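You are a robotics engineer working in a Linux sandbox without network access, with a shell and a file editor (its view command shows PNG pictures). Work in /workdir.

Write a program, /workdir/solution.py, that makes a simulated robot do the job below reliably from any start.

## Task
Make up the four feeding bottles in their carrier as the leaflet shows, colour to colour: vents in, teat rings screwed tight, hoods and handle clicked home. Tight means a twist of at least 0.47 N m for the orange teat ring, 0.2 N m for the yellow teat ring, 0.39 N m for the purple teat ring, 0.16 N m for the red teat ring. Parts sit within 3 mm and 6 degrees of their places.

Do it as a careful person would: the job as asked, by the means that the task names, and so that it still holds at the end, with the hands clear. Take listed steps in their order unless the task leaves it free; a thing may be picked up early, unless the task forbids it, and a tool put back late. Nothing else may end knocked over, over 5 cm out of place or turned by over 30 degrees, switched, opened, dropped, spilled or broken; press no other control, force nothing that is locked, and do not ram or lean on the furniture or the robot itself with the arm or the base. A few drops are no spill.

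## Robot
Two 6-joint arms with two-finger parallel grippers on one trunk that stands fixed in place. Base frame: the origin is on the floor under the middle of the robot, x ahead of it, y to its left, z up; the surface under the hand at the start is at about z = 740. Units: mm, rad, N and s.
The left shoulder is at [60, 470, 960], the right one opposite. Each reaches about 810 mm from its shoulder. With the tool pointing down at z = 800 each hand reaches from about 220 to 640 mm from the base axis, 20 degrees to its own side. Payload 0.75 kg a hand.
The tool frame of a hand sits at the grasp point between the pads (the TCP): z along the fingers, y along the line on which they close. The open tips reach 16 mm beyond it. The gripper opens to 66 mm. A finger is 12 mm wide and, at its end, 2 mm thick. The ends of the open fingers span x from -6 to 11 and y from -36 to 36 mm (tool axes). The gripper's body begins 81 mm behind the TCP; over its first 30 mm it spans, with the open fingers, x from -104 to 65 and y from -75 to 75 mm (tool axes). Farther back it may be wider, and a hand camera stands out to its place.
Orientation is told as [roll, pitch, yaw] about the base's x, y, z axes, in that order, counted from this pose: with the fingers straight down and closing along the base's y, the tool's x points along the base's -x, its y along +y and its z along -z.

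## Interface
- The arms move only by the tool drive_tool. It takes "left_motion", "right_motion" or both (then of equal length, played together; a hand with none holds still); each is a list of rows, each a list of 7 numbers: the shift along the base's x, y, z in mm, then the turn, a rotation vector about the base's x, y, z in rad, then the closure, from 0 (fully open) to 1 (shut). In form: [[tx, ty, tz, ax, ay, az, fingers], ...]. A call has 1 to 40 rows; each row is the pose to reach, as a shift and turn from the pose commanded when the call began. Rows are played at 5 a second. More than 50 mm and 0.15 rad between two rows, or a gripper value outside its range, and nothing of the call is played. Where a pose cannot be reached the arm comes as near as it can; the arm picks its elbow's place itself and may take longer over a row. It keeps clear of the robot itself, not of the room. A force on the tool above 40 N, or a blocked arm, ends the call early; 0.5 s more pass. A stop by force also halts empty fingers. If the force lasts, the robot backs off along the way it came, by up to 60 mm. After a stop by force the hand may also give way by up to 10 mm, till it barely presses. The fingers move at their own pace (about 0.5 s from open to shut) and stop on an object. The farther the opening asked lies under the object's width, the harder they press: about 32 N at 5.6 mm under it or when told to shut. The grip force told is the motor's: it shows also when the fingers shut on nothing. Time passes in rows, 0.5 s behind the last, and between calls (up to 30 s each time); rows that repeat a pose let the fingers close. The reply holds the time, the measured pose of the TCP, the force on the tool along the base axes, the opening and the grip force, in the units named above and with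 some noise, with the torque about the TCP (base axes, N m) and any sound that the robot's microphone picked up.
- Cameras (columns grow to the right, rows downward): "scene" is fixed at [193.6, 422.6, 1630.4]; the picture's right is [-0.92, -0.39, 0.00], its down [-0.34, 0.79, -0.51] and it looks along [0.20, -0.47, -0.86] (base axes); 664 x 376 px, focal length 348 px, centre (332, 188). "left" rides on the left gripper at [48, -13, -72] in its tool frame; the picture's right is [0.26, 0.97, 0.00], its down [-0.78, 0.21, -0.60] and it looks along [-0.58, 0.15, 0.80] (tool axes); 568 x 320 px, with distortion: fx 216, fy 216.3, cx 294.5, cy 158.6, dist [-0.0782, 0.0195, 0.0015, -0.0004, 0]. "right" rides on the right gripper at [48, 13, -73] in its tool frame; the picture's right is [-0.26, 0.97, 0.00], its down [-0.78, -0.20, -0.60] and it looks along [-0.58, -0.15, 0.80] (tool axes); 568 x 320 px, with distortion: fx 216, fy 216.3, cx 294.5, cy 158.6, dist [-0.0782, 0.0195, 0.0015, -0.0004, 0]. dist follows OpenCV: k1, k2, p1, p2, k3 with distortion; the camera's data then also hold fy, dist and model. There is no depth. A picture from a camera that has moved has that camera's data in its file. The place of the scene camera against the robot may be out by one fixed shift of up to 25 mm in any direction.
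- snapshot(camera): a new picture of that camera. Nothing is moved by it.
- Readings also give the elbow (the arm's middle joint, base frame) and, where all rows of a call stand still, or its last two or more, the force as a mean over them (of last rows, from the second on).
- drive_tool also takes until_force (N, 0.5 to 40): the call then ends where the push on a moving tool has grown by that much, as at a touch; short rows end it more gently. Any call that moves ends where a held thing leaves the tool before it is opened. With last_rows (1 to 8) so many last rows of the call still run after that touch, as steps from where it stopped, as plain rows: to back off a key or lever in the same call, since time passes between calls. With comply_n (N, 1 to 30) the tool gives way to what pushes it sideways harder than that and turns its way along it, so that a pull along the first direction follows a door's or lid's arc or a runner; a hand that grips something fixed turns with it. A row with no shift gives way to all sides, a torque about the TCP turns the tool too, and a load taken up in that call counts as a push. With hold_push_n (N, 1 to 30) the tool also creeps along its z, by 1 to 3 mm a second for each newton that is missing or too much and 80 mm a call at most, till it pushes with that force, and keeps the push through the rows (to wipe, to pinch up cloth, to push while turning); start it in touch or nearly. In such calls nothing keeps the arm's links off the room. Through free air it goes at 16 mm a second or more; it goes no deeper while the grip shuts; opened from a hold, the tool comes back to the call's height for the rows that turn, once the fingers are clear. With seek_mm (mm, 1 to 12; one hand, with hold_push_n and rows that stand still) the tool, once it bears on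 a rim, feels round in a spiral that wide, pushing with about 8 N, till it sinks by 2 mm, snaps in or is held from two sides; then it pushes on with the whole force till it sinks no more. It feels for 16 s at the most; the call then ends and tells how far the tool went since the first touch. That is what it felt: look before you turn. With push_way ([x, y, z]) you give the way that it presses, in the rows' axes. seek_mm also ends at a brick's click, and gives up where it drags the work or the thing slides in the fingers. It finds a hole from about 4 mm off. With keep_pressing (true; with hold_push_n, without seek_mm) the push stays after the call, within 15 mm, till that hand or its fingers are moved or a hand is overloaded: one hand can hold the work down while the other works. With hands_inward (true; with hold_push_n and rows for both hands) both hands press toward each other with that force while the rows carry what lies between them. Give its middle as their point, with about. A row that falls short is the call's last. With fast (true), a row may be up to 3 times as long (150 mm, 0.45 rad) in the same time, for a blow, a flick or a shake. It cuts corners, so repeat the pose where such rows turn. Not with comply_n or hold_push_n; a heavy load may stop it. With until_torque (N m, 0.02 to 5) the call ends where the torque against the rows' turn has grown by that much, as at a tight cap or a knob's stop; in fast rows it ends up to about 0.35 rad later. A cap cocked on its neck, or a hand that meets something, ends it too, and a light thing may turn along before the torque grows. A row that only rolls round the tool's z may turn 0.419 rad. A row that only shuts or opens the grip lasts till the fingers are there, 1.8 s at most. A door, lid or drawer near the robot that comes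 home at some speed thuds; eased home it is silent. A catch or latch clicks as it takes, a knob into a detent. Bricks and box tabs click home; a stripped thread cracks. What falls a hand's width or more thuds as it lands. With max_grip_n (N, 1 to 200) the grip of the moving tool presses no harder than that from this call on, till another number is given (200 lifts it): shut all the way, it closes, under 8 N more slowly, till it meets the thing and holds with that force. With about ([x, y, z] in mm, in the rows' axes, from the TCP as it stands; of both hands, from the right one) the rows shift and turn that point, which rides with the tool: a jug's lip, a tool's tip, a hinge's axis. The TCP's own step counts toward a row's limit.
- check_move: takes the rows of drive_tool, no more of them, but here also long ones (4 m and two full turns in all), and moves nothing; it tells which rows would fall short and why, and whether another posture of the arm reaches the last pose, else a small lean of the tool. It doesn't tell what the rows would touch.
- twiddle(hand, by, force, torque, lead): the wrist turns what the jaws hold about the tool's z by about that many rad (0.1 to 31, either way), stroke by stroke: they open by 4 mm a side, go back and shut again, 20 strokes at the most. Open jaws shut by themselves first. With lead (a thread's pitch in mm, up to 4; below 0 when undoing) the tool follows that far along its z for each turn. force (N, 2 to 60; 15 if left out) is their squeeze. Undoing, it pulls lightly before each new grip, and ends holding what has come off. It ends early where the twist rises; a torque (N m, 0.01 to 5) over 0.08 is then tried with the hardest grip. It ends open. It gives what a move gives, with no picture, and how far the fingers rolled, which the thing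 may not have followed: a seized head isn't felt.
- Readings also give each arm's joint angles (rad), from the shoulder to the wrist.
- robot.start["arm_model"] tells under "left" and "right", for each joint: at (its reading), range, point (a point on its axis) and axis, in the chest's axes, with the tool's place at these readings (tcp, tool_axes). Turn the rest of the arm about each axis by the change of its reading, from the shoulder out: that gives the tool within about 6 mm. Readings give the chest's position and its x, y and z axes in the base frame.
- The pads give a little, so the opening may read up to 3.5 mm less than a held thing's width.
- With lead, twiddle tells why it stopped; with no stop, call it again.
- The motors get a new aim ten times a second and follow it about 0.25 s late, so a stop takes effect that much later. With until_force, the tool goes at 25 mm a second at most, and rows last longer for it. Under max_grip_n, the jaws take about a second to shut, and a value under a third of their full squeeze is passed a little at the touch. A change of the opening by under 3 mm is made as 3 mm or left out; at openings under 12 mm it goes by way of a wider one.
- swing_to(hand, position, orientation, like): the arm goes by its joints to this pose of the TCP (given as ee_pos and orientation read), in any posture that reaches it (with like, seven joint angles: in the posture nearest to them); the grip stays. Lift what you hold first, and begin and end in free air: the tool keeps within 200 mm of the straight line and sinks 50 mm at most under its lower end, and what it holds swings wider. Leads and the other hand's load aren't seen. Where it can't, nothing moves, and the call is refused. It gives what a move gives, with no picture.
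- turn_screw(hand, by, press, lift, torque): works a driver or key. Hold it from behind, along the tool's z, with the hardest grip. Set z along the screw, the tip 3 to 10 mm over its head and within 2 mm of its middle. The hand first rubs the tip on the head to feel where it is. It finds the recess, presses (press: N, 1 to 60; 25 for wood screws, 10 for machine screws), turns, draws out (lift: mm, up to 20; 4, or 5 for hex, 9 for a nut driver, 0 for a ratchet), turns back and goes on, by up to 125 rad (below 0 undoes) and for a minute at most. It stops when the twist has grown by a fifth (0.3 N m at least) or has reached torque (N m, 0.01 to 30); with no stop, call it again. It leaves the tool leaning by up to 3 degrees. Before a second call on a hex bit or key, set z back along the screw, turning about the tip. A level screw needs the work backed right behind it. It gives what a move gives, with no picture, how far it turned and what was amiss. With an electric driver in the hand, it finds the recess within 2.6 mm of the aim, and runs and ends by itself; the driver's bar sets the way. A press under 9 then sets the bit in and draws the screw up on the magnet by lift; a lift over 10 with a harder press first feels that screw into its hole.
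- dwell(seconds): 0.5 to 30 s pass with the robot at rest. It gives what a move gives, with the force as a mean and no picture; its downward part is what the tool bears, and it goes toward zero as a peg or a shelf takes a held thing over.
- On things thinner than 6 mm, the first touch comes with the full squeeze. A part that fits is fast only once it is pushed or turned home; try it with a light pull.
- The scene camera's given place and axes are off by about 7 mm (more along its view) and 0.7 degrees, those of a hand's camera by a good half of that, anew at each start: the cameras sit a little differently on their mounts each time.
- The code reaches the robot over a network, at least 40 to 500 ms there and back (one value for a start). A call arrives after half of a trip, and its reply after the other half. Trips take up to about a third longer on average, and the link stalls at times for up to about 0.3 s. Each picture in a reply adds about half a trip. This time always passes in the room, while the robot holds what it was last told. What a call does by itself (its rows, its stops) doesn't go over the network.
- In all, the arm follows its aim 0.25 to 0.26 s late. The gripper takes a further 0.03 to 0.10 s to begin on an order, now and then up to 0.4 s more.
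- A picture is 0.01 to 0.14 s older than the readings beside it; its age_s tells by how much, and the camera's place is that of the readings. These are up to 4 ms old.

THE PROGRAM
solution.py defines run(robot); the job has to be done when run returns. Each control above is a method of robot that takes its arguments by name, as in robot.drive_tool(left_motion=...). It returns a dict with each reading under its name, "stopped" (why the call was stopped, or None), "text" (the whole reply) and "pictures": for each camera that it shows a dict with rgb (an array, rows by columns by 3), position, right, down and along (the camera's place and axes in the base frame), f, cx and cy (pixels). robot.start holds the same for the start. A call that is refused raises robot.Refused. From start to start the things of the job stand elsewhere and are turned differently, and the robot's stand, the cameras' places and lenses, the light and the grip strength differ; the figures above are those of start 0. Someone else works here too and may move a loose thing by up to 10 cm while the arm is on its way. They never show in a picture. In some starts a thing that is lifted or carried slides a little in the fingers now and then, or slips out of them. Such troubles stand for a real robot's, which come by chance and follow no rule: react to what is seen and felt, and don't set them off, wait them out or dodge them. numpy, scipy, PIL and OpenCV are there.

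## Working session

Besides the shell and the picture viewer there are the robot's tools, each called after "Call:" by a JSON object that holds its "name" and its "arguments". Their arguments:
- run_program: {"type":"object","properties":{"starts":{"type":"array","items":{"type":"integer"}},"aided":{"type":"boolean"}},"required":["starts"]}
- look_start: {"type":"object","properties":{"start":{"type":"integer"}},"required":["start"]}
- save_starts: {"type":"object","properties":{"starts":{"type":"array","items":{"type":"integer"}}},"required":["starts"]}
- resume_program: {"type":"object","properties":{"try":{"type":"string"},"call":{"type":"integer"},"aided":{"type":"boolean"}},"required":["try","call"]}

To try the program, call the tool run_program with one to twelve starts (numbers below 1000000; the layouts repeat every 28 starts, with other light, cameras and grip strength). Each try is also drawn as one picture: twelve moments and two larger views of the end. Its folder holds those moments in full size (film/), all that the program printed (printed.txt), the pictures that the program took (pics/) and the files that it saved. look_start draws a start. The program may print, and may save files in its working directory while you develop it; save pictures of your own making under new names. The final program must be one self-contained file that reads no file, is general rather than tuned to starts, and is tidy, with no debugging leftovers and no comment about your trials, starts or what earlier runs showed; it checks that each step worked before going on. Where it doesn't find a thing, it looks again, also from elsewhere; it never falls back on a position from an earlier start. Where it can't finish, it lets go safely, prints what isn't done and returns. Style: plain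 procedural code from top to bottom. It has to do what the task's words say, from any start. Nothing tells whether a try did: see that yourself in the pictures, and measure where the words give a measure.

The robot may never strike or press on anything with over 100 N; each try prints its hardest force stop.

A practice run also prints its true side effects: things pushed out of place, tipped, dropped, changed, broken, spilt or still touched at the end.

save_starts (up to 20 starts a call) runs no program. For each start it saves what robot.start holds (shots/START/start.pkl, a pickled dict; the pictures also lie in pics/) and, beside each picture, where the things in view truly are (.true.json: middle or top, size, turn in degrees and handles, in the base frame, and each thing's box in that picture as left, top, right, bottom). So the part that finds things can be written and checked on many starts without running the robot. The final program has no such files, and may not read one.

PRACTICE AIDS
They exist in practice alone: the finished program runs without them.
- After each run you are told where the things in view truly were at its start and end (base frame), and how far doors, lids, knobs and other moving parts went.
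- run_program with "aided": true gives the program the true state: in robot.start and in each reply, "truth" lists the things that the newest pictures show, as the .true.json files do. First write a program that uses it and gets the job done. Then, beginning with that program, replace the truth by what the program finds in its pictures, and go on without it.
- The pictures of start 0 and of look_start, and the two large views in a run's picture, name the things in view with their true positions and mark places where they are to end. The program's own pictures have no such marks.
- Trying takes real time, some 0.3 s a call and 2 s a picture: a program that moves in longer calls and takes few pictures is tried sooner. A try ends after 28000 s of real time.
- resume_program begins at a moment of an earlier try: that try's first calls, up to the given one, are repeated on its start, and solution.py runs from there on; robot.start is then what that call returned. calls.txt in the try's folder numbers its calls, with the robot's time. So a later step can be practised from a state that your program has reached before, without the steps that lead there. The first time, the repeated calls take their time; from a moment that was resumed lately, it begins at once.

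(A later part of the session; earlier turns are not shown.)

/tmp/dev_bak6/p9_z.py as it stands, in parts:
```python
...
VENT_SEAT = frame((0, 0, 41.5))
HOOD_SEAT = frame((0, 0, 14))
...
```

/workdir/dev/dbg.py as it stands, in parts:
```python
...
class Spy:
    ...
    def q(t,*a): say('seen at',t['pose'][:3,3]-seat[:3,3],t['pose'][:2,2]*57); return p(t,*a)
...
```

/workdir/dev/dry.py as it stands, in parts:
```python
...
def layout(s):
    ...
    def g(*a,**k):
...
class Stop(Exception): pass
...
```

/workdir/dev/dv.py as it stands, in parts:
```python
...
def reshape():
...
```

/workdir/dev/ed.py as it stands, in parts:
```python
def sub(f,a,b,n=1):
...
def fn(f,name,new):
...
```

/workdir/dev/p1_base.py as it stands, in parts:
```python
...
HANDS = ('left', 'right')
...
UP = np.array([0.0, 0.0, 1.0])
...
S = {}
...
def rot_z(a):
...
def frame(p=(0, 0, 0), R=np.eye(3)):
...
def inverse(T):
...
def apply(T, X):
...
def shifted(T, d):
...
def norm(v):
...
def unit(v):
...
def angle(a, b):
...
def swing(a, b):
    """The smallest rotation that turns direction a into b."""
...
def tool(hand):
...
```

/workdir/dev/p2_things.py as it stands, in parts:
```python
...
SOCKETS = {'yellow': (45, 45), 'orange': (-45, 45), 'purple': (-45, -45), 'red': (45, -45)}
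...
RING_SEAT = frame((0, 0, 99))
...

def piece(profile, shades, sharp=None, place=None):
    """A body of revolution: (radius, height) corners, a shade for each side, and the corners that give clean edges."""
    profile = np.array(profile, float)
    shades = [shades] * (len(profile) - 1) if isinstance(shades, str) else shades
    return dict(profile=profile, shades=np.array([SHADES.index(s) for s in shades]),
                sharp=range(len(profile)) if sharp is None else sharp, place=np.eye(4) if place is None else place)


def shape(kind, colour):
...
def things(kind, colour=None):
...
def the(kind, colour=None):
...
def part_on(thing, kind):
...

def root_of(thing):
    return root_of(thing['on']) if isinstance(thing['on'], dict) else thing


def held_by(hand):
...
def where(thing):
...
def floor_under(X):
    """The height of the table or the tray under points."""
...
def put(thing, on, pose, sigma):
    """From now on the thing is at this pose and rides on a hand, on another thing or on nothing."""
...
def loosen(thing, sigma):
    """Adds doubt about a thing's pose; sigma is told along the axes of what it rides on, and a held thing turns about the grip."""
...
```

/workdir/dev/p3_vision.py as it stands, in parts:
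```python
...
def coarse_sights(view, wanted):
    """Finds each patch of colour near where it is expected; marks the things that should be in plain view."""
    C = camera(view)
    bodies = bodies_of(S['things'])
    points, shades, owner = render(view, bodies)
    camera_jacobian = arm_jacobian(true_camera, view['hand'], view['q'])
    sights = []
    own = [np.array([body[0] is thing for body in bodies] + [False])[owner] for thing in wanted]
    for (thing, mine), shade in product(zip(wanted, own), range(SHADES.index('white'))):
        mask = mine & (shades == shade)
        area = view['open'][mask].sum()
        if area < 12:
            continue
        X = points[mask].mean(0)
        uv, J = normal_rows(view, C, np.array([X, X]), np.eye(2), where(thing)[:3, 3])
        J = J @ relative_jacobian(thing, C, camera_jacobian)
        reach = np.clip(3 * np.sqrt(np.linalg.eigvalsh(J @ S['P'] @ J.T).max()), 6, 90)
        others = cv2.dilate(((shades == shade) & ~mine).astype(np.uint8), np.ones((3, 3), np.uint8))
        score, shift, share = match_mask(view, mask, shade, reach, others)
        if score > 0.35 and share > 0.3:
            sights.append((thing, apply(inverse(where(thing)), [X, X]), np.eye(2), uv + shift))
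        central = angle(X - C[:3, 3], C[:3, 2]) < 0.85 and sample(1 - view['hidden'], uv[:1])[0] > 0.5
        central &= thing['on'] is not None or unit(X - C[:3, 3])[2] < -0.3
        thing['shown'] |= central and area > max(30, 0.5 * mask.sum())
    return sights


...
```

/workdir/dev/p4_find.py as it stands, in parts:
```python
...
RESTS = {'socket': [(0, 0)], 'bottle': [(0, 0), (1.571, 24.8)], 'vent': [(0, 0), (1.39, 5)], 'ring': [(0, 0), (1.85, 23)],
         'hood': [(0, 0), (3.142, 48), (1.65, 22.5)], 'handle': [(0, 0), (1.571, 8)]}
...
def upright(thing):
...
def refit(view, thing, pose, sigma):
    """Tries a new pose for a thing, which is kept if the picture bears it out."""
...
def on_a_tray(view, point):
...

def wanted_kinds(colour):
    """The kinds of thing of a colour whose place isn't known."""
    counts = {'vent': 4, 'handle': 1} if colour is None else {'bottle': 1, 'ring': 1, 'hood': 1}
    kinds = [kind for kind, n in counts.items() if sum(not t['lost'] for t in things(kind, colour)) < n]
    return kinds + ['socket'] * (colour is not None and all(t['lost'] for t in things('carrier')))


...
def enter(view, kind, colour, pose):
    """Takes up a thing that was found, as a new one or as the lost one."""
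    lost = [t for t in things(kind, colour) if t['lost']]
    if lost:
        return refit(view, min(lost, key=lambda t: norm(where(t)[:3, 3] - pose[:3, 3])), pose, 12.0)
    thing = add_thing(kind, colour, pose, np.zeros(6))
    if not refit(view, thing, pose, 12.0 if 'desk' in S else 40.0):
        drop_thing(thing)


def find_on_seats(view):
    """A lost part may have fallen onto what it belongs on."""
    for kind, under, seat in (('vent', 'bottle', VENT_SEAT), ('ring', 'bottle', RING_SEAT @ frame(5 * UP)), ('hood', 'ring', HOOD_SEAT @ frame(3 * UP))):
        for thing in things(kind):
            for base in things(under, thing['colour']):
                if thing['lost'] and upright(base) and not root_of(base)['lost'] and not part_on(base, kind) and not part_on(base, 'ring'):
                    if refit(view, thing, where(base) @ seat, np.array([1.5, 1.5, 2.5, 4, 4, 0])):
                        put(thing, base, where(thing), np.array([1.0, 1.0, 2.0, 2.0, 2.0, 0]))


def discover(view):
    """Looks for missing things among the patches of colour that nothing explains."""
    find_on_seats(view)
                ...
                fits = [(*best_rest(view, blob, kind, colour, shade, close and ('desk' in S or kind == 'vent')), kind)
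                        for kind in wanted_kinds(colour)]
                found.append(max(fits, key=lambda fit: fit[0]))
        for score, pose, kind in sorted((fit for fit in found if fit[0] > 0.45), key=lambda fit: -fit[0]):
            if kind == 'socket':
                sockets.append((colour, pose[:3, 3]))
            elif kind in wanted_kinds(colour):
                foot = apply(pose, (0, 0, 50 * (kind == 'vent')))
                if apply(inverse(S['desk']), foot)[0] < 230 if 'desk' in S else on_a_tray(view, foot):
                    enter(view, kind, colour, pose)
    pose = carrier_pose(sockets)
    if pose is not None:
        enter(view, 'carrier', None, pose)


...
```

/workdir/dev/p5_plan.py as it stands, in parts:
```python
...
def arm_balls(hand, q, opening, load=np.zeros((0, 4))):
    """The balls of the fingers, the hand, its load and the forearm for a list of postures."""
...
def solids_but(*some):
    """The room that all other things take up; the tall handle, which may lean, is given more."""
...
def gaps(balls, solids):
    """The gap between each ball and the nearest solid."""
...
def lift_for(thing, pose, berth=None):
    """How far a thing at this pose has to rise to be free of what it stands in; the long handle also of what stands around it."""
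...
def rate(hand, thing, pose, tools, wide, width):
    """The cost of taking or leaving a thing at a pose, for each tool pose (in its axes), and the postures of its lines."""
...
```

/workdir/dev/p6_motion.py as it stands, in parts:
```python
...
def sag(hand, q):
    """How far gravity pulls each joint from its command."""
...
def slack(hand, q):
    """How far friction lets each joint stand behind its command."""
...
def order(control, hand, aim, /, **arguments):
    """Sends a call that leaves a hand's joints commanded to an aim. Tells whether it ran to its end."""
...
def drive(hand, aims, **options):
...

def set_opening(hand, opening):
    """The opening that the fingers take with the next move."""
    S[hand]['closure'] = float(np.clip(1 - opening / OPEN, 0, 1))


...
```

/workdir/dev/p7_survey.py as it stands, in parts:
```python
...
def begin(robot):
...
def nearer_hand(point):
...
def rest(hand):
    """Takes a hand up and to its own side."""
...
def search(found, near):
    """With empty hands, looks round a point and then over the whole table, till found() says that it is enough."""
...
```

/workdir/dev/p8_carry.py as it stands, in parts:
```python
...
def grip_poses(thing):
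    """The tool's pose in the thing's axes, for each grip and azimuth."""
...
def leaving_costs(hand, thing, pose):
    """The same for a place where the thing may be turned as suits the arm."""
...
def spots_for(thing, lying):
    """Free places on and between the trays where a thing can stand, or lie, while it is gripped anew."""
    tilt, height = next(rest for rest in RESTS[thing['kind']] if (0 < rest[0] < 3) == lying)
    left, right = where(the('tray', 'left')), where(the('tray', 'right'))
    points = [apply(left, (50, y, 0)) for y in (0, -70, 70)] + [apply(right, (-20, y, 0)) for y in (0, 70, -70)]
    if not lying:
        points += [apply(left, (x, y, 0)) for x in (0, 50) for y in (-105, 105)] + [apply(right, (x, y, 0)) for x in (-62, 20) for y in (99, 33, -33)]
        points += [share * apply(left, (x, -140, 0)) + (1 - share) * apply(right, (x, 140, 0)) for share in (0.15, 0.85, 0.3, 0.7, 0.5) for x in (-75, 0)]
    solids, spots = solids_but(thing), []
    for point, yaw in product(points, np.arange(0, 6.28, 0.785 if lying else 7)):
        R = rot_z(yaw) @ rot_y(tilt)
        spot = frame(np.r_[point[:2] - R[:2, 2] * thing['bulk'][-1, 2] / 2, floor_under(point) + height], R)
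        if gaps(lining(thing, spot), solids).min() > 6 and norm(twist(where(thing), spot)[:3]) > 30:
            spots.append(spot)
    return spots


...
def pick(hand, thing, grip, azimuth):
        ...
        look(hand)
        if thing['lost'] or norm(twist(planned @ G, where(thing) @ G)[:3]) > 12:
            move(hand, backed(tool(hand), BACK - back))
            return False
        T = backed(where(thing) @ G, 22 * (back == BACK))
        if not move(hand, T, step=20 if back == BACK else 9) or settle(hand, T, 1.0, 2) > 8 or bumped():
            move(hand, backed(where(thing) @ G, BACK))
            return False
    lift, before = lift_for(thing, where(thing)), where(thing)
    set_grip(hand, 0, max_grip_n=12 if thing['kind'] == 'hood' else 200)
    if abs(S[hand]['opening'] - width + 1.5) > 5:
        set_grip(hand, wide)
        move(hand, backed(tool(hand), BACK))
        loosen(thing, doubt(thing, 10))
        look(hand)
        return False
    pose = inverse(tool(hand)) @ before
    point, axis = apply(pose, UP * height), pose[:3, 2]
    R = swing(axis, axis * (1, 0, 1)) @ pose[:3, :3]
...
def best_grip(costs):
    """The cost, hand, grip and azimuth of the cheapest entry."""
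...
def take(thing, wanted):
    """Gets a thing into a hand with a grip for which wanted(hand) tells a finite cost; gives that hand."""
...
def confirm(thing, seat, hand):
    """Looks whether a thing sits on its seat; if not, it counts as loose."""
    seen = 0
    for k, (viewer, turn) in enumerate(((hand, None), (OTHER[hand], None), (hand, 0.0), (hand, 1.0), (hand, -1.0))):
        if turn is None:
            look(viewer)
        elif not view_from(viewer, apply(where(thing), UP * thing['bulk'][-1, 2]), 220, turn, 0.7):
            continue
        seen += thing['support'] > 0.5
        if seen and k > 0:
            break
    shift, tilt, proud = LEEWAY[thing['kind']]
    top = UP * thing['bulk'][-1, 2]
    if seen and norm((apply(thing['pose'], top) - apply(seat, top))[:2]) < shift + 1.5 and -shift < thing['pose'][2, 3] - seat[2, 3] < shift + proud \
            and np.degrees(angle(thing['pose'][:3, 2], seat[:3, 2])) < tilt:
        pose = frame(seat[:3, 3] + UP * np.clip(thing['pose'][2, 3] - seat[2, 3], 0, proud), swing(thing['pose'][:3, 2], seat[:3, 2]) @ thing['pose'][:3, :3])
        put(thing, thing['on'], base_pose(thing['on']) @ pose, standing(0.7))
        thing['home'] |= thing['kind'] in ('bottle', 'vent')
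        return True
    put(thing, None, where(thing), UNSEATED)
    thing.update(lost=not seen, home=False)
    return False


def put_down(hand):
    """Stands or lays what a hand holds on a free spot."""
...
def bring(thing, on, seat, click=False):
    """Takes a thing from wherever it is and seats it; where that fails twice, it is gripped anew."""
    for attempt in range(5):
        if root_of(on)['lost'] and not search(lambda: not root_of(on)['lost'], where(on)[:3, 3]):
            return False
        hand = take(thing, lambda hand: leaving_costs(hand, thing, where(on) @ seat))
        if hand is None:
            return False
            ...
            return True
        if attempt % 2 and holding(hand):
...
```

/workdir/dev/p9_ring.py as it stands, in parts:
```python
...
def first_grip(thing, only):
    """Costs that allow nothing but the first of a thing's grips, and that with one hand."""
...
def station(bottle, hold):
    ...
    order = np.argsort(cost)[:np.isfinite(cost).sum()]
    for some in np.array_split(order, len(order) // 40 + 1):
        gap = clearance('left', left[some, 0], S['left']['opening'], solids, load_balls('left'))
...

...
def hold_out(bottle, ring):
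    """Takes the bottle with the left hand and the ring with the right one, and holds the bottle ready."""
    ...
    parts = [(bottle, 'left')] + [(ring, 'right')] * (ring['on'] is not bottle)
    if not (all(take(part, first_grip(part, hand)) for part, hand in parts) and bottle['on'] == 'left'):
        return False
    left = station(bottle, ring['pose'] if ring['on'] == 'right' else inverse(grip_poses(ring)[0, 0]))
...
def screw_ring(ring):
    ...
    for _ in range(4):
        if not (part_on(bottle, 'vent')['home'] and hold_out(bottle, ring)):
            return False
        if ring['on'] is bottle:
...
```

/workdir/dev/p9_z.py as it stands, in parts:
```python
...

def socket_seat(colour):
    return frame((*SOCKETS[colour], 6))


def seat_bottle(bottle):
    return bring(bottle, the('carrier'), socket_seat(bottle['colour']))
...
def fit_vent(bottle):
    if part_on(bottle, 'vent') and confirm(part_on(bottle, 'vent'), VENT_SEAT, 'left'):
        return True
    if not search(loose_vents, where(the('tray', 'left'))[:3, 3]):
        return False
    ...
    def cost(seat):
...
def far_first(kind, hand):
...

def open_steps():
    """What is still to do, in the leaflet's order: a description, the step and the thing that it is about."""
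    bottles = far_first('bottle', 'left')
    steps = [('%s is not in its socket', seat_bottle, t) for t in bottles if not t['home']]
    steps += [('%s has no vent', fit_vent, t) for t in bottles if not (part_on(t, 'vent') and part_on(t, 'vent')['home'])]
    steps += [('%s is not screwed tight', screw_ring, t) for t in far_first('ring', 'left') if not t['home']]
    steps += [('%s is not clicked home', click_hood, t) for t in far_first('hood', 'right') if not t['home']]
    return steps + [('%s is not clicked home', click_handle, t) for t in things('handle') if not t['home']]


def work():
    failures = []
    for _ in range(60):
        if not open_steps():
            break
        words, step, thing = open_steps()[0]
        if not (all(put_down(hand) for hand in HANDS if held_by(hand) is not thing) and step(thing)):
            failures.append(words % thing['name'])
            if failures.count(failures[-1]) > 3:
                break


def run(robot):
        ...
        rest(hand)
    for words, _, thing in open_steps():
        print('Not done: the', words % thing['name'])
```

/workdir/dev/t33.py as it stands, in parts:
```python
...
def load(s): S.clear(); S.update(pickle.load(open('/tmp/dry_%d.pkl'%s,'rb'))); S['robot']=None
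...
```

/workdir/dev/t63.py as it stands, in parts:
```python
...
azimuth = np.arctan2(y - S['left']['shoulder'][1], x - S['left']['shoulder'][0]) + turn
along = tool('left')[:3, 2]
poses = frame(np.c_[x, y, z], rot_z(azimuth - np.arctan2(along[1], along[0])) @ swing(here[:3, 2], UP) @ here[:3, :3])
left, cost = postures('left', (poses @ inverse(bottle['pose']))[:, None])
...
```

```bash
cd /workdir/dev; cat dry.py; cat dryall.sh; cat mk.sh; cat ed.py; cat dbg.py; cat x20.py; cat tail.py; cat ev.sh lg.sh
```

```text
# kinematic dry run of the whole job on true layouts: python3 dry.py [-v] starts...
exec(open('/workdir/dev/dv.py').read())
V='-v' in sys.argv; N={}; EV=[]; CUR=[0]
def cnt(k,n=1): N[k]=N.get(k,0)+n
def layout(s):
    st=pickle.load(open(f'/workdir/shots/{s}/start.pkl','rb')); begin(types.SimpleNamespace(start=st)); S['reply']['stopped']=None
    for t in json.load(open(f'/workdir/shots/{s}/pics/000_scene.true.json'))['things']:
        n=t['name']; c=n.split()[0]; p=np.array(t['centre']); yaw=np.radians(t['yaw'])
        k='carrier' if 'carrier' in n else 'bottle' if 'banded' in n else 'ring' if 'ring' in n else 'hood' if 'hood' in n else 'vent' if 'vent' in n else None
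        if k is None: continue
        if t['tilt']>10: R=rot_z(yaw-np.pi/2)@rot_y(np.radians(t['tilt'])); T=frame(p-37*R[:,2],R)
        else: T=frame((*p[:2],TABLE if k=='carrier' else TRAY),rot_z(yaw))
        add_thing(k,c if c in COLOURS else None,T,np.zeros(6))
    for c in COLOURS:
        if not the('hood',c): o=things('hood')[0]['colour']; add_thing('hood',c,shifted(where(the('ring',c)),where(the('hood',o))[:3,3]-where(the('ring',o))[:3,3]),np.zeros(6))
    trays=[where(add_tray('left',('bottle',),[])),where(add_tray('right',('ring','hood'),[]))]
    add_thing('handle',None,trays[1]@frame((82,0,0)),np.zeros(6))
    across=trays[0][:3,3]-trays[1][:3,3]
    S['desk']=frame((*where(the('carrier'))[:2,3],TRAY),rot_z(np.arctan2(-across[0],across[1])+0.05))
def look(hand):
    cnt('look'); cnt('t',.3)
    for t in S['things']: t['support']=1.; t['shown']=True
def drive(hand,aims,**o):
    cnt('call'); cnt('t',1+.2*len(paced(hand,aims))); S[hand]['q']=aims[-1]+sag(hand,aims[-1]); S[hand]['lag']=np.zeros(6); fingers(hand); return not(o.get('until_torque')==.07)
def follow(hand,path,free=True,**o):
    r=drive(hand,[q-sag(hand,q) for q in path+path[-1:]],**o); S[hand]['q']=np.array(path[-1]) if r else np.array(path[len(path)//2]); return r
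def swing_wrist(hand,q): cnt('swing'); cnt('t',3); S[hand]['q']=q; return True
def fingers(hand):
    o=OPEN*(1-S[hand]['closure']); P=tool(hand)[:3,3]
    if held_by(hand): o=max(o,held_by(hand)['width']-1.5)
    elif o==0 and TARGET[0]: o=TARGET[0]-1.5
    S[hand]['opening']=o
TARGET=[47]
def lean_on(hand,q,f,rows=3): cnt('t',1.7); cnt('call'); S[hand]['q']=q; S['snapped']|=bool(f[2]<-20); return True
def felt_twist(): return .12
def tighten(*a): cnt("t",10); S["right"]["q"]=np.r_[S["right"]["q"][:5],1.0]; return .6
def wrapf(name,pre=None):
    f=globals()[name]
    def g(*a,**k):
        if pre: pre(*a)
        r=f(*a,**k)
        if r is False or r is None: cnt('F'+name); ev('!'+name+'('+','.join(x['name'] if isinstance(x,dict) else x for x in a if isinstance(x,(dict,str)))+')')
        return r
    globals()[name]=g
class Stop(Exception): pass
def ev(s):
    EV.append(s)
    if sum(e[0]=='!' for e in EV)>5 or N.get('pick',0)>33: raise Stop()
    if s[0]=='!' and sum(e[0]=='!' for e in EV)==1: pickle.dump({k:v for k,v in S.items() if k!='robot'},open('/tmp/dry_%d.pkl'%CUR[0],'wb'))
    if V: print(s,flush=True)
def tag(t): return (t['colour'] or '')[:1]+t['kind'][:2].title()
def pre_pick(hand,t,g,a):
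    G=grips_of(t)[g]; TARGET[0]=G[2]; cnt('pick'); c=grip_costs(hand,t,where(t))[g,a]; ev('%s:%s%d/%d%s%s'%(tag(t),hand[0],G[0],round(np.degrees(G[4])),'f'*int(G[5]),'<%.0f>'%c if c>5 else ''))
wrapf('pick',pre_pick); wrapf('place',lambda h,on,s,*c:ev('~') if on is None else None)
for n in('take','route','station','land_ring','approach','confirm','put_down','screw_ring','move'): wrapf(n)
_h=leave_to_right
def leave_to_right(*a): ev('HO'); _h(*a)
_r=run_down
def run_down(*a): TARGET[0]=47; _r(*a)
if __name__=='__main__':
  for s in [int(a) for a in sys.argv[1:] if a[0]!='-']:
    N.clear(); EV.clear(); t0=time.time(); layout(s); CUR[0]=s
    try: work(); [rest(h) for h in HANDS]
    except Stop: pass
    print('==',s,'OK' if not open_steps() else 'OPEN %d'%len(open_steps()),{k:round(v) for k,v in N.items()},'cpu %.0f'%(time.time()-t0)); print('   ',' '.join(EV)[:900],flush=True)
#!/bin/bash
cd /workdir/dev; echo "$@" | tr ' ' '\n' | xargs -P2 -I{} sh -c 'python3 dry.py {} > /tmp/dry_{}.txt 2>&1'
for s in "$@"; do cat /tmp/dry_$s.txt | sed -E "s/^ +([a-z]Bo:[lr]106[^ ]* ){4}/   /; s/[a-z]Bo:l106[^ ]* ~ [a-z]Bo:l74.88 [a-z]Ri:r7.0 ~ [a-z]Bo:l106[^ ]*/LONG/g; s/[a-z]Bo:l74.88 [a-z]Ri:r7.0/SHORT/g; s/'//g" | cut -c1-500; done
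#!/bin/bash
# mk.sh [extra files]: builds solution.py
cd /workdir; cat dev/p[0-9]_*.py "$@" > solution.py; python3 -m py_compile solution.py
def sub(f,a,b,n=1):
    f='/workdir/dev/'+[x for x in __import__('os').listdir('/workdir/dev') if x.startswith(f)and x.endswith('.py')][0]
    s=open(f).read(); assert s.count(a)>=1,(f,a); assert n==0 or s.count(a)==1,('many',f,a); open(f,'w').write(s.replace(a,b))
def fn(f,name,new):
    import re
    f='/workdir/dev/'+[x for x in __import__('os').listdir('/workdir/dev') if x.startswith(f)and x.endswith('.py')][0]
    s=open(f).read(); m=re.search(r'^def %s\(.*?(?=^\S|\Z)'%name,s,re.S|re.M); a=m.start(); m2=re.compile(r'\n\n\n(?=\S)|\n*\Z').search(s,a)
    open(f,'w').write(s[:a]+new.strip('\n')+s[m2.start():] if new else s[:a]+s[m2.end():])


# ---- dev only
import pickle, time, os, sys, functools
np.set_printoptions(precision=1,suppress=True,linewidth=220)
cv2.setNumThreads(1)
class Abort(Exception): pass
class Spy:
    def __init__(s,r): s.r=r; s.start=r.start; s.Refused=r.Refused; s.n=0; s.truth=r.start.get('truth'); s.t=0
    def __getattr__(s,name):
        def f(**k):
            if s.t>LIMIT[0] or LIMIT[1]<0: checkpoint('abort'); raise Abort()
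            try: r=getattr(s.r,name)(**k); s.n+=1
            except s.Refused as e: s.n+=1; say('!! REFUSED',name,str(e)[:300]); raise
            if 'time_s' in r: s.t=r['time_s']
            if name=='snapshot': s.truth=r.get('truth'); s.pic=r['pictures']
            else:
                extra=[l for l in r['text'].split('\n') if l and not l.startswith(('left_','right_','chest','time_s','left joints','right joints',' stops so','stops so'))]
                if extra or name!='drive_tool': say('!!',name[:5],*[e[:330] for e in extra])
            return r
        return f
DEPTH=[0]; LIMIT=[3000,12]
def say(*a): print(f"[{S['robot'].n} {S['robot'].t:.0f}]"+' '*DEPTH[0],*a,file=open('log.txt','a'))
def brief(h,tag=''):
    r=S['reply']; T=tool(h)
    say(f"{tag} p={T[:3,3]} F={np.array(r.get(h+'_mean force',r[h+'_ft_force']))} T={r[h+'_torque']} op={r[h+'_opening']} gf={r[h+'_grip_force']}")
def state(): return {k:v for k,v in S.items() if k not in('robot',)}
def checkpoint(name):
    d=state(); d={**d,**{h:{k:v for k,v in S[h].items() if k!='rays'} for h in HANDS}}
    pickle.dump((d,S['robot'].n),open(f"ck_{S['robot'].n}_{name}.pkl",'wb'))
def restore(robot,path):
    if not path.endswith('pkl'): import glob; path=glob.glob('/workdir/runs/%s/ck_%s_*.pkl'%tuple(path.split(':')))[0]
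    d,n=pickle.load(open(path,'rb')); S.clear(); S.update(d); S['robot']=robot; robot.n=n
    if 'left_ee_pos' in robot.start: take_readings(robot.start)
TRUE={'carrier':('bottle carrier',18),'bottle':('banded',56),'ring':('teat ring',28.5),'hood':('hood',24),'vent':('vent',37.2),'handle':('handle',97)}
FIT=[np.zeros(3)]
def matches():
    for t in S['things']:
        if t['kind'] not in TRUE: continue
        key,h=TRUE[t['kind']]; T=where(t); c=apply(T,(0,0,h))
        cand=[u for u in S['robot'].truth or [] if key in u['name'] and (t['colour'] is None or t['colour'] in u['name'])]
        u=min(cand,key=lambda u:norm(c-u['centre'])) if cand else None
        if u and t['kind']=='vent' and norm(c-u['centre'])>30 and not t['shown']: u=None
        yield t,T,c,u
def errors():
    out=[]; M=list(matches()); A=lambda c:np.array([[1,0,-c[1]/300],[0,1,(c[0]-450)/300]])
    good=[(A(c),(c-u['centre'])[:2]) for t,T,c,u in M if u and t['on'] is None and t['support']>.5 and t['kind']!='vent' and norm(c-u['centre'])<20]
    if good:
        J=np.concatenate([g[0] for g in good]+[np.eye(3)*.7]); r=np.concatenate([g[1] for g in good]+[FIT[0]*.7]); FIT[0]=np.linalg.lstsq(J,r,rcond=None)[0]
    for t,T,c,u in M:
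        e=''
        if u:
            d=c-u['centre']-np.r_[A(c)@FIT[0],0]; dt=np.degrees(angle(T[:3,2],UP))-u['tilt']
            if norm(d)>2.2 or abs(dt)>3 or t['on'] in HANDS: e='(%d,%d,%d|%d)'%(*np.round(d),round(dt))
        if (t['shown'] and t['support']<.5) or t['lost'] or (e and (t['on'] in HANDS or t['support']>0 or norm(d)>6)):
            out.append((t['colour'] or '')[:1]+t['kind'][0].upper()+('a' if t['kind']=='handle' else '')+('*' if t['on'] in HANDS else '')+('!' if t['lost'] else '')+'%d'%min(9,t['support']*10)+e)
    return 'ok%d '%sum(t['support']>=.5 for t in S['things'])+' '.join(out)
def short(a):
    if isinstance(a,dict): return a.get('name','{}')
    if isinstance(a,np.ndarray): return str(a[:3,3]) if a.shape==(4,4) else str(a) if a.size<7 else 'arr'
    if isinstance(a,(tuple,list)): return '('+','.join(short(x) for x in a[:4])+')'
    if callable(a): return 'fn'
    return '%.2f'%a if isinstance(a,float) else str(a)
def trace(name,before=True,ck=False):
    f=globals()[name]
    def g(*a,**k):
        if ck and DEPTH[0]<=ck-1: checkpoint(name)
        if before: say(name,*[short(x) for x in a])
        DEPTH[0]+=1; t=time.process_time()
        try: r=f(*a,**k)
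        finally: DEPTH[0]-=1
        if r is False or r is None and name in('route','viewpoint'): LIMIT[1]-=name!='viewpoint'; say(name,'FAILED',*([] if before else [short(x) for x in a]))
        return r
    globals()[name]=g
_look=look
def look(hand):
    t=time.process_time(); before=pickle.dumps({**state(),**{h:{k:v for k,v in S[h].items() if k!='rays'} for h in HANDS}}); v=_look(hand)
    p=dict(S['robot'].pic[hand]); p['rgb']=cv2.imencode('.png',p['rgb'])[1]
    os.makedirs('looks',exist_ok=True); pickle.dump((hand,p,before,S['robot'].truth),open(f"looks/{S['robot'].n}.pkl",'wb'))
    say('look',hand[0],'%.1fs'%(time.process_time()-t),errors()); return v
_settle=settle
def settle(hand,T,*a,**k):
    d0=twist(tool(hand),T); n=S['robot'].n; r=_settle(hand,T,*a,**k); d=twist(tool(hand),T)
    if norm(d[:3])>1.3: say('settle',d0[:3],'->',d,S['robot'].n-n)
    return r
for _n in('route','viewpoint'): trace(_n,False)
for _n in('seat_bottle','fit_vent','screw_ring','click_hood','click_handle'):
    if _n in globals(): trace(_n,True,1)
for _n in('pick','place','rest','confirm','press'): trace(_n)
for _n in('hover','aim_at','travel','take','approach'): trace(_n,False)
_lower=lower
def lower(hand,aim,height,*a):
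    r=_lower(hand,aim,height,*a); say('lower %.0f'%height,twist(aim(height),tool(hand))[:3],np.array(S['reply'][hand+'_ft_force']),r); return r
_set_grip=set_grip
def set_grip(hand,o,**k):
    r=_set_grip(hand,o,**k)
    if o==0: say('shut',hand[0],S['reply'][hand+'_opening'],S['reply'][hand+'_grip_force'])
    return r
_pick=pick
def pick(hand,thing,grip,az):
    g=grips_of(thing)[grip]; say('grip h%.0f tilt %.0f flip %d'%(g[0],np.degrees(g[4]),g[5])); return _pick(hand,thing,grip,az)
_confirm=confirm
def confirm(thing,seat,hand):
    global put
    p=put
    def q(t,*a): say('seen at',t['pose'][:3,3]-seat[:3,3],t['pose'][:2,2]*57); return p(t,*a)
    put=lambda t,*a:(q if t is thing and sys._getframe(1).f_code.co_name=='confirm' else p)(t,*a)
    try: return _confirm(thing,seat,hand)
    finally: put=p
for _n in('land_ring','start_thread','tighten','run_down','leave_to_right','renew_grip','lose','release_ring','hold_out','put_down','search'): trace(_n)
_felt=felt_twist
def felt_twist():
    v=_felt(); b=held_by('left'); say('twist %.2f q5 %.2f left %.2f'%(v,S['right']['q'][5],S['reply']['left_torque'][2]),apply(inverse(where(b)),tool('right')[:3,3]) if b else '',S['right']['opening']); return v
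_lean=lean_on
def lean_on(hand,q,force,*a):
    r=_lean(hand,q,force,*a)
    if force[2]: say('lean %.0f'%force[2],twist(true_tool(hand,q),tool(hand))[:3],np.array(S['reply'][hand+'_ft_force']),r)
    return r
_turn=turn_ring
def turn_ring(axis,hold,heights,roll,**k):
    b=held_by('left'); rel=lambda:(inverse(where(b))@tool('right')@hold)[:3,3] if b else ''; a=rel(); r=_turn(axis,hold,heights,roll,**k); say('turn',a,'->',rel(),'q5 %.2f'%S['right']['q'][5],r); return r
_tighten=tighten
def tighten(b,r,h):
    v=_tighten(b,r,h); say('taken %.2f'%v,r['name']); return v
_astray=astray
def astray(t):
    v=_astray(t)
    if v: say('ASTRAY',t['name'],t['pose'][:3,3],t['pose'][:3,2]*57)
    return v
_whole=run
def run(robot):
    robot=Spy(robot); LIMIT[:]=[2600,30]; _whole(robot); checkpoint('end'); print('t %.0f calls %d cpu %.0f'%(robot.t,robot.n,time.process_time()))

_run=run
def run(robot):
    try: _run(robot)
    except Abort: print('ABORT')
    except Exception:
        import traceback; open('trace.txt','w').write(traceback.format_exc()); print(traceback.format_exc()[-500:]); checkpoint('crash')
#!/bin/bash
# ev.sh run : events of each start
for d in /workdir/runs/$1_start*; do echo "== $(basename $d) $(grep -c ' pick [lr]' $d/log.txt) picks; taken $(grep -o 'taken [0-9.-]* [a-z]' $d/log.txt | sed 's/taken //; s/ //' | tr '\n' ' ') $(grep -o 'hardest press[^:]*: [0-9]*' $d/log.txt | tail -1 | sed 's/.*: /arm /')"
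grep -E 'FAILED|ASTRAY| lose |renew_grip|left the tool|passed its|leant|blocked|thud|crack|REFUSED|out of reach| press ' $d/log.txt | grep -v 'viewpoint FAILED' | grep -v 'hardest press of base, trunk or arm so far: [0-9.]* N$' | sed -E 's/ +/ /g; s/^\[([0-9]+) [0-9]+\]/\1/; s/FAILED/!/; s/hardest press[^N]*N//; s/; the commanded.*//; s/drive stopped in row//; s/\[[^]]*\]//g; s/ arr| fn//g' | cut -c1-70 | tr '\n' ';' | cut -c1-${W:-700}; echo; done
#!/bin/bash
# lg.sh run from to [exclude regex]
d=/workdir/runs/${1/_/_start}
awk -v a=$2 -v b=$3 '{n=substr($1,2)+0} n>=a&&n<=b' $d/log.txt | grep -Ev "${4:-^\$}" | sed -E 's/ +/ /g; s/\[ /[/g; s/ \]/]/g' | cut -c1-${W:-260}
```

```bash
cd /workdir/dev; cat > /tmp/e1.py <<'EOF'
from ed import *
sub('p9_ring',"""    along = tool('left')[:3, 2]
    poses = frame(np.c_[x, y, z], rot_z(azimuth - np.arctan2(along[1], along[0])) @ swing(here[:3, 2], UP) @ here[:3, :3])""",
"""    righting = swing(here[:3, 2], UP)
    along = righting @ tool('left')[:3, 2]
    poses = frame(np.c_[x, y, z], rot_z(azimuth - np.arctan2(along[1], along[0])) @ righting @ here[:3, :3])""")
sub('p9_ring',"""    for some in np.array_split(order, len(order) // 40 + 1):""","""    for some in (order[k:k + 40] for k in range(0, len(order), 40)):""")
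sub('p8',"""    tilt, height = next(rest for rest in RESTS[thing['kind']] if (0 < rest[0] < 3) == lying)
""","""    if lying and part_on(thing, 'vent') and not part_on(thing, 'ring'):
        return []
    tilt, height = next(rest for rest in RESTS[thing['kind']] if (0 < rest[0] < 3) == lying)
""")
EOF
PYTHONPATH=/workdir/dev python3 /tmp/e1.py; cat dv.py | head -40; time ./dryall.sh 3
```

```text
# dev helpers: load the parts into this namespace
import os
os.environ['OMP_NUM_THREADS']='1';os.environ['OPENBLAS_NUM_THREADS']='1'
import glob,pickle,json,time,sys,types
for _f in sorted(glob.glob('/workdir/dev/p[0-9]_*.py')): exec(compile(open(_f).read(),_f,'exec'))
from mont import mont
cv2.setNumThreads(1)
np.set_printoptions(precision=2,suppress=True,linewidth=190)
def fake(start): return types.SimpleNamespace(start=start)
def overlay(view,s=1.15,some=None,hid=False):
    im=cv2.resize((np.clip(view['image'],0,1)[...,::-1]**.8*255).astype(np.uint8),None,fx=s,fy=s,interpolation=cv2.INTER_CUBIC)
    if hid:
        cs,_=cv2.findContours(cv2.resize(view['hidden'],im.shape[1::-1]).round().astype(np.uint8),cv2.RETR_LIST,cv2.CHAIN_APPROX_NONE); cv2.drawContours(im,cs,-1,(255,0,255),1)
    for thing,points,normal,inner in expected_edges(view,some or S['things']):
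        uv=pixels(view,apply(where(thing),points)); f,good,free=find_edges(view,uv,normal,inner,2); r=((uv-f)*normal).sum(1)
        for a,e,g in zip(uv,r,good): cv2.circle(im,tuple(np.int32(((a+.5)*s-.5)*16)),11,(0,0,255) if not g else (0,255,0) if abs(e)<.7 else (255,255,255) if e>0 else (0,0,0),-1,cv2.LINE_AA,4)
    return im

def run_dir(r): return glob.glob(f'/workdir/runs/{r}*')[0] if '_' not in r else '/workdir/runs/'+r.replace('_','_start').replace('startstart','start')
def load_look(r,n):
    hand,p,before,truth=pickle.load(open(f'{run_dir(r)}/looks/{n}.pkl','rb')); p['rgb']=cv2.imdecode(p['rgb'],1)
    S.clear(); S.update(pickle.loads(before)); S['robot']=types.SimpleNamespace(snapshot=lambda camera:dict(pictures={camera:p}),truth=truth,n=n,t=0); return hand,p
def load_ck(r,n):
    d,n=pickle.load(open(glob.glob(f'{run_dir(r)}/ck_{n}_*.pkl')[0],'rb')); S.clear(); S.update(d); S['robot']=types.SimpleNamespace(n=n,t=0,truth=None)
def relook(r,n,s=1.12,hid=False):
    hand,p=load_look(r,n); v=look(hand); im=overlay(v,s,hid=hid); cv2.putText(im,f'{n} {hand}',(4,14),0,.45,(255,255,255)); return v,im
def sheet(ims,cols=2,name='a'):
    h=max(i.shape[0] for i in ims); w=max(i.shape[1] for i in ims); ims=[np.pad(i,((0,h-i.shape[0]),(0,w-i.shape[1]),(0,0))) for i in ims]
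    ims+= [ims[0]*0]*(-len(ims)%cols); cv2.imwrite(f'/workdir/v/{name}.png',np.vstack([np.hstack(ims[k:k+cols]) for k in range(0,len(ims),cols)]))
def reshape():
    for t in S['things']: t['pieces']=shape(t['kind'],t['colour'])
_ll=load_look
def load_look(r,n): x=_ll(r,n); reshape(); return x
== 3 OK {pick: 24, call: 375, t: 1001, look: 194, swing: 10} cpu 49
   Ve:l73/30 Ve:l73/20 Ve:l73/80 Ve:l73/90 oBo:l106/30 ~ oBo:l74/88<8> oRi:r7/0 ~ oBo:l106/60f yBo:l106/10 ~ yBo:l74/88<8> yRi:r7/0 HO SHORT SHORT pHo:r14/40f rHo:r14/20f oHo:r14/10 yHo:r14/10f Ha:r187/70
real	0m49.620s
user	0m48.669s
sys	0m0.887s
```

```bash
cd /workdir/dev; cat > /tmp/t1.py <<'EOF'
import sys; sys.argv=['x']
__name__='m'
exec(open('/workdir/dev/dry.py').read())
layout(3)
_bd=best_detour
def best_detour(thing,first,wanted):
    print(thing['name'],where(thing)[:3,3],'desk',S['desk'][:3,3],np.degrees(np.arctan2(S['desk'][1,0],S['desk'][0,0])))
    for spot in spots_for(thing,False):
        there={hand: leaving_costs(hand, thing, spot) for hand in HANDS}
        onward = best_grip({hand: there[hand] + wanted[hand] for hand in HANDS})
        c=best_grip({hand: there[hand] + first[hand] for hand in HANDS})
        print(spot[:3,3],'onward %.1f'%onward[0],'first %.1f'%c[0],c[1:])
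    # what limits the band grip
    for spot in spots_for(thing,False)[:6]:
        G=grip_poses(thing)[0]; cost,q=rate('left',thing,spot,G,66,49.6); k=cost.argmin()
        if np.isfinite(cost[k]):
            b=arm_balls('left',q[k,:4],66); X=b.reshape(-1,4); room=X[:,2]-floor_under(X[:,:3])-X[:,3]; g=gaps(X,solids_but(thing)); n=b.shape[1]
            print(spot[:3,3],'cost %.1f'%cost[k],'floor',room.min(),room.argmin()%n,'gap',g.min(),g.argmin()%n,n,'plate',(np.maximum(X[:,0]-205,X[:,2]-818)-X[:,3]).min(),(np.maximum(X[:,0]-205,X[:,2]-818)-X[:,3]).argmin()%n,q[k,0])
    raise Stop()
try: work()
except Stop: pass
EOF
python3 /tmp/t1.py
```

```text
Traceback (most recent call last):
  File "/tmp/t1.py", line 3, in <module>
    exec(open('/workdir/dev/dry.py').read())
    ~~~~^^^^^^^^^^^^^^^^^^^^^^^^^^^^^^^^^^^^
  File "<string>", line 2, in <module>
  File "<string>", line 6, in <module>
ModuleNotFoundError: No module named 'mont'
```

```bash
cd /workdir/dev; PYTHONPATH=/workdir/dev python3 /tmp/t1.py
```

```text
Traceback (most recent call last):
  File "/tmp/t1.py", line 3, in <module>
    exec(open('/workdir/dev/dry.py').read())
    ~~~~^^^^^^^^^^^^^^^^^^^^^^^^^^^^^^^^^^^^
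  File "<string>", line 2, in <module>
  File "<string>", line 5, in <module>
  File "/workdir/dev/p1_base.py", line 9, in <module>
    import cv2
ModuleNotFoundError: No module named 'cv2'
```

```bash
cd /workdir/dev; echo "PP=$PYTHONPATH"; which python3; cp /tmp/t1.py t1.py; python3 t1.py
```

```text
/bin/python3
orange bottle [451.18 -38.15 746.  ] desk [412.  12. 744.] 4.687989105698936
[481.75 286.01 744.  ] onward 23.2 first 1.9 ('left', np.int64(7), np.int64(10))
[480.37 216.02 744.  ] onward 23.0 first 1.8 ('left', np.int64(7), np.int64(10))
[483.13 356.   744.  ] onward 8.2 first 1.9 ('left', np.int64(7), np.int64(10))
[ 462.01 -125.71  740.  ] onward inf first 1.1 ('right', np.int64(3), np.int64(30))
[481.75 286.01 744.  ] cost 22.0 floor 11.962016372055132 49 gap -1.8652283236922678 49 59 plate 34.008631076200686 52 [ 0.87  0.95  1.67  1.66 -1.58 -0.53]
[480.37 216.02 744.  ] cost 21.7 floor 11.96201637205536 49 gap -1.8994371570144608 49 59 plate 24.301720945590375 51 [ 0.44  0.8   2.22 -0.26 -1.42  0.03]
[483.13 356.   744.  ] cost 7.0 floor 11.962016372055245 49 gap 0.6129783585906949 51 59 plate 44.91548814681806 53 [ 0.74  0.9   1.81  1.63 -1.56 -0.43]
```

```bash
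cd /workdir/dev; cat > t1.py <<'EOF'
import sys; sys.argv=['x']
__name__='m'
exec(open('/workdir/dev/dry.py').read())
names=set()
for s in range(28):
    layout(s); D=inverse(S['desk']); out=[]
    for t in json.load(open(f'/workdir/shots/{s}/pics/000_scene.true.json'))['things']:
        names.add(t['name'])
        if 'leaf' in t['name'] or 'card' in t['name'] or 'tray' in t['name']: out.append((t['name'][:12],apply(D,t['centre']).round().tolist(),t.get('size') if s==0 else ''))
    print(s,out,'bottles x %.0f'%max(apply(D,where(b)[:3,3])[0] for b in things('bottle')),'handle %.0f'%apply(D,where(the('handle'))[:3,3])[0])
print(names)
EOF
python3 t1.py
```

```text
0 [] bottles x -1 handle -7
1 [] bottles x 1 handle -18
2 [] bottles x 86 handle 85
3 [] bottles x 102 handle 92
4 [] bottles x 95 handle 91
5 [] bottles x 35 handle 18
6 [] bottles x 87 handle 70
7 [] bottles x 44 handle 35
8 [] bottles x 64 handle 53
9 [] bottles x 25 handle -6
10 [] bottles x 79 handle 65
11 [] bottles x 63 handle 55
12 [] bottles x 35 handle 23
13 [] bottles x 97 handle 98
14 [] bottles x -24 handle -22
15 [] bottles x 135 handle 136
16 [] bottles x 51 handle 33
17 [] bottles x 13 handle 9
18 [] bottles x -30 handle -51
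19 [] bottles x 55 handle 46
20 [] bottles x 50 handle 31
21 [] bottles x 80 handle 63
22 [] bottles x -19 handle -19
23 [] bottles x 34 handle 26
24 [] bottles x 88 handle 87
25 [] bottles x 70 handle 60
26 [] bottles x 67 handle 60
27 [] bottles x 2 handle -17
{'purple banded bottle', 'yellow teat ring', 'vent tube', 'orange banded bottle', 'red banded bottle', 'purple hood', 'bottle carrier', 'yellow banded bottle', 'orange hood', 'red teat ring', 'yellow hood', 'orange teat ring', 'purple teat ring'}
```

View /workdir/shots/3/pics/000_scene.png

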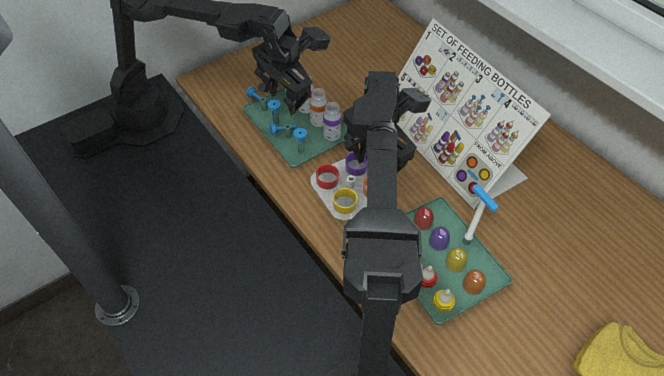

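```bash
cd /workdir/dev; cat > e1.py <<'EOF'
from ed import *
# more standing spots
sub('p8',"""        points += [apply(left, (x, y, 0)) for x in (0, 50) for y in (-105, 105)] + [apply(right, (x, y, 0)) for x in (-62, 20) for y in (99, 33, -33)]
""","""        points += [apply(left, (x, y, 0)) for x in (72, 40, 5) for y in (-100, 100, -33, 33)]
        points += [apply(right, (x, y, 0)) for x in (-62, 20) for y in (99, 33, -33)]
""")
# confirm
sub('p8','''    """Looks whether a thing sits on its seat; if not, it counts as loose."""''','''    """Looks whether a thing sits on its seat; if not, it counts as loose. One that was heard to snap in has only to be near it."""''')
sub('p8',"""    top = UP * thing['bulk'][-1, 2]
    if seen and norm((apply(thing['pose'], top) - apply(seat, top))[:2]) < shift + 1.5 and -shift < thing['pose'][2, 3] - seat[2, 3] < shift + proud \\
            and np.degrees(angle(thing['pose'][:3, 2], seat[:3, 2])) < tilt:
        pose = frame(seat[:3, 3] + UP * np.clip(thing['pose'][2, 3] - seat[2, 3], 0, proud), swing(thing['pose'][:3, 2], seat[:3, 2]) @ thing['pose'][:3, :3])
""","""    top, height = UP * thing['bulk'][-1, 2], thing['pose'][2, 3] - seat[2, 3]
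    misfit = max(norm((apply(thing['pose'], top) - apply(seat, top))[:2]) / (shift + 1.5), height / (shift + proud), -height / (shift + 3),
                 np.degrees(angle(thing['pose'][:3, 2], seat[:3, 2])) / tilt)
    if misfit < 3 if thing['home'] else seen and misfit < 1:
        pose = frame(seat[:3, 3] + UP * np.clip(height, 0, proud), swing(thing['pose'][:3, 2], seat[:3, 2]) @ thing['pose'][:3, :3])
""")
sub('p8','''where that fails twice, it is gripped anew."""
''','''where that fails twice, it is gripped anew."""
    if thing['on'] is on and confirm(thing, seat, nearer_hand(where(thing)[:3, 3])):
        return True
''')
# ease
sub('p6','''def set_opening(hand, opening):''','''def ease(hand):
    """Takes back a command that has run ahead of a hand which touches something."""
    arm = S[hand]
    limit = slack(hand, arm['q'])
    if (np.abs(arm['lag']) > 2.5 * limit).any():
        drive(hand, [arm['q'] + np.clip(arm['lag'], -limit, limit) - sag(hand, arm['q'])] * 2)


def set_opening(hand, opening):''')
sub('p8',"""    lift, before = lift_for(thing, where(thing)), where(thing)
""","""    lift, before = lift_for(thing, where(thing)), where(thing)
    ease(hand)
""")
# discovery
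sub('p4',"""                if apply(inverse(S['desk']), foot)[0] < 230 if 'desk' in S else on_a_tray(view, foot):
""","""                if off_the_leaflet(foot) if 'desk' in S else on_a_tray(view, foot):
""")
sub('p4','''def wanted_kinds(colour):''','''def off_the_leaflet(point):
    """The leaflet's drawings look like parts that stand behind it."""
    x, y, _ = apply(inverse(S['desk']), point)
    return x < (175 if abs(y) < 260 else 280)


def wanted_kinds(colour):''')
sub('p3',"""        central &= thing['on'] is not None or unit(X - C[:3, 3])[2] < -0.3
""","""        central &= thing['on'] is not None or unit(X - C[:3, 3])[2] < -0.3 and mask[1:-1, 1:-1].sum() == mask.sum()
""")
sub('p4',"""        return refit(view, min(lost, key=lambda t: norm(where(t)[:3, 3] - pose[:3, 3])), pose, 12.0)
""","""        thing = min(lost, key=lambda t: norm(where(t)[:3, 3] - pose[:3, 3]))
        if refit(view, thing, pose, 12.0):
            loosen(thing, np.r_[3 * UP, 0, 0, 0])
        return
""")
fn('p4','find_on_seats','''
def find_on_seats(view):
    """A lost part may have fallen onto what it belongs on."""
    for kind, under, seat in (('bottle', 'carrier', None), ('vent', 'bottle', VENT_SEAT), ('ring', 'bottle', shifted(RING_SEAT, 5 * UP)),
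                              ('hood', 'ring', shifted(HOOD_SEAT, 3 * UP))):
        for thing, base in product(things(kind), things(under)):
            free = under == 'carrier' or thing['colour'] in (None, base['colour']) and not (part_on(base, kind) or part_on(base, 'ring'))
            if thing['lost'] and free and upright(base) and not root_of(base)['lost']:
                pose = where(base) @ (socket_seat(thing['colour']) if seat is None else seat)
                if refit(view, thing, pose, np.array([1.5, 1.5, 2.5, 4, 4, 0])):
                    put(thing, base, where(thing), np.array([1.0, 1.0, 2.0, 2.0, 2.0, 0]))
''')
fn('p9_z','socket_seat','')
sub('p2','''def piece(profile,''','''def socket_seat(colour):
    return frame((*SOCKETS[colour], 6))


def piece(profile,''')
sub('p2','''def root_of(thing):''','''def vented(bottle):
    vent = part_on(bottle, 'vent')
    return vent is not None and (vent['home'] or part_on(bottle, 'ring') is not None)


def root_of(thing):''')
sub('p9_ring',"""    if not (all(take(part, first_grip(part, hand)) for part, hand in parts) and bottle['on'] == 'left'):
""","""    if not (all(vented(bottle) and take(part, first_grip(part, hand)) for part, hand in parts) and bottle['on'] == 'left' and vented(bottle)):
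""")
sub('p9_ring',"""        if not (part_on(bottle, 'vent')['home'] and hold_out(bottle, ring)):
""","""        if not hold_out(bottle, ring):
""")
sub('p9_z',"""    if part_on(bottle, 'vent') and confirm(part_on(bottle, 'vent'), VENT_SEAT, 'left'):
        return True
    if not search(""","""    if part_on(bottle, 'vent'):
        return bring(part_on(bottle, 'vent'), bottle, VENT_SEAT)
    if not search(""")
fn('p9_z','open_steps','''
def open_steps():
    """What is still to do, in the leaflet's order: a description, the step, the thing that it is about, and whether it can begin."""
    bottles, rings, hoods = far_first('bottle', 'left'), far_first('ring', 'left'), far_first('hood', 'right')
    steps = [('is not in its socket', seat_bottle, t, True) for t in bottles if not t['home']]
    steps += [('has no vent', fit_vent, t, t['home'] and not part_on(t, 'ring')) for t in bottles if not vented(t)]
    steps += [('is not screwed tight', screw_ring, t, vented(the('bottle', t['colour']))) for t in rings if not t['home']]
    steps += [('is not clicked home', click_hood, t, the('ring', t['colour'])['home'] and the('bottle', t['colour'])['home'])
              for t in hoods if not t['home']]
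    steps += [('is not clicked home', click_handle, t, True) for t in things('handle') if not t['home']]
    return [('the %s %s' % (thing['name'], words), step, thing, ready) for words, step, thing, ready in steps]
''')
fn('p9_z','work','''
def work():
    """Takes the first open step again and again; one that has failed five times is left out."""
    failures = []
    for _ in range(80):
        steps = [(words, step, thing) for words, step, thing, ready in open_steps() if ready and failures.count(words) < 5]
        if not steps:
            break
        words, step, thing = steps[0]
        if not (all(put_down(hand) for hand in HANDS if held_by(hand) is not thing) and step(thing)):
            failures.append(words)
''')
sub('p9_z',"""    for words, _, thing in open_steps():
        print('Not done: the', words % thing['name'])""","""    for words, *_ in open_steps():
        print('Not done:', words)""")
EOF
python3 e1.py && head -12 p9_z.py && sed -i 's/cut -c1-500/cut -c1-${W:-500}/' dryall.sh && time W=330 ./dryall.sh 3 16 18 19 20 23 25 26 0 1 4 5 6 7 8 9
```

```text
# ---------------------------------------------------------------- the job

def seat_bottle(bottle):
    return bring(bottle, the('carrier'), socket_seat(bottle['colour']))


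def loose_vents():
    return [t for t in things('vent') if not isinstance(t['on'], dict) and not t['lost']]
Still running in the background as job /tmp/bash_jobs.1000/d6aa5fd70ec6 (pid 12296).
```

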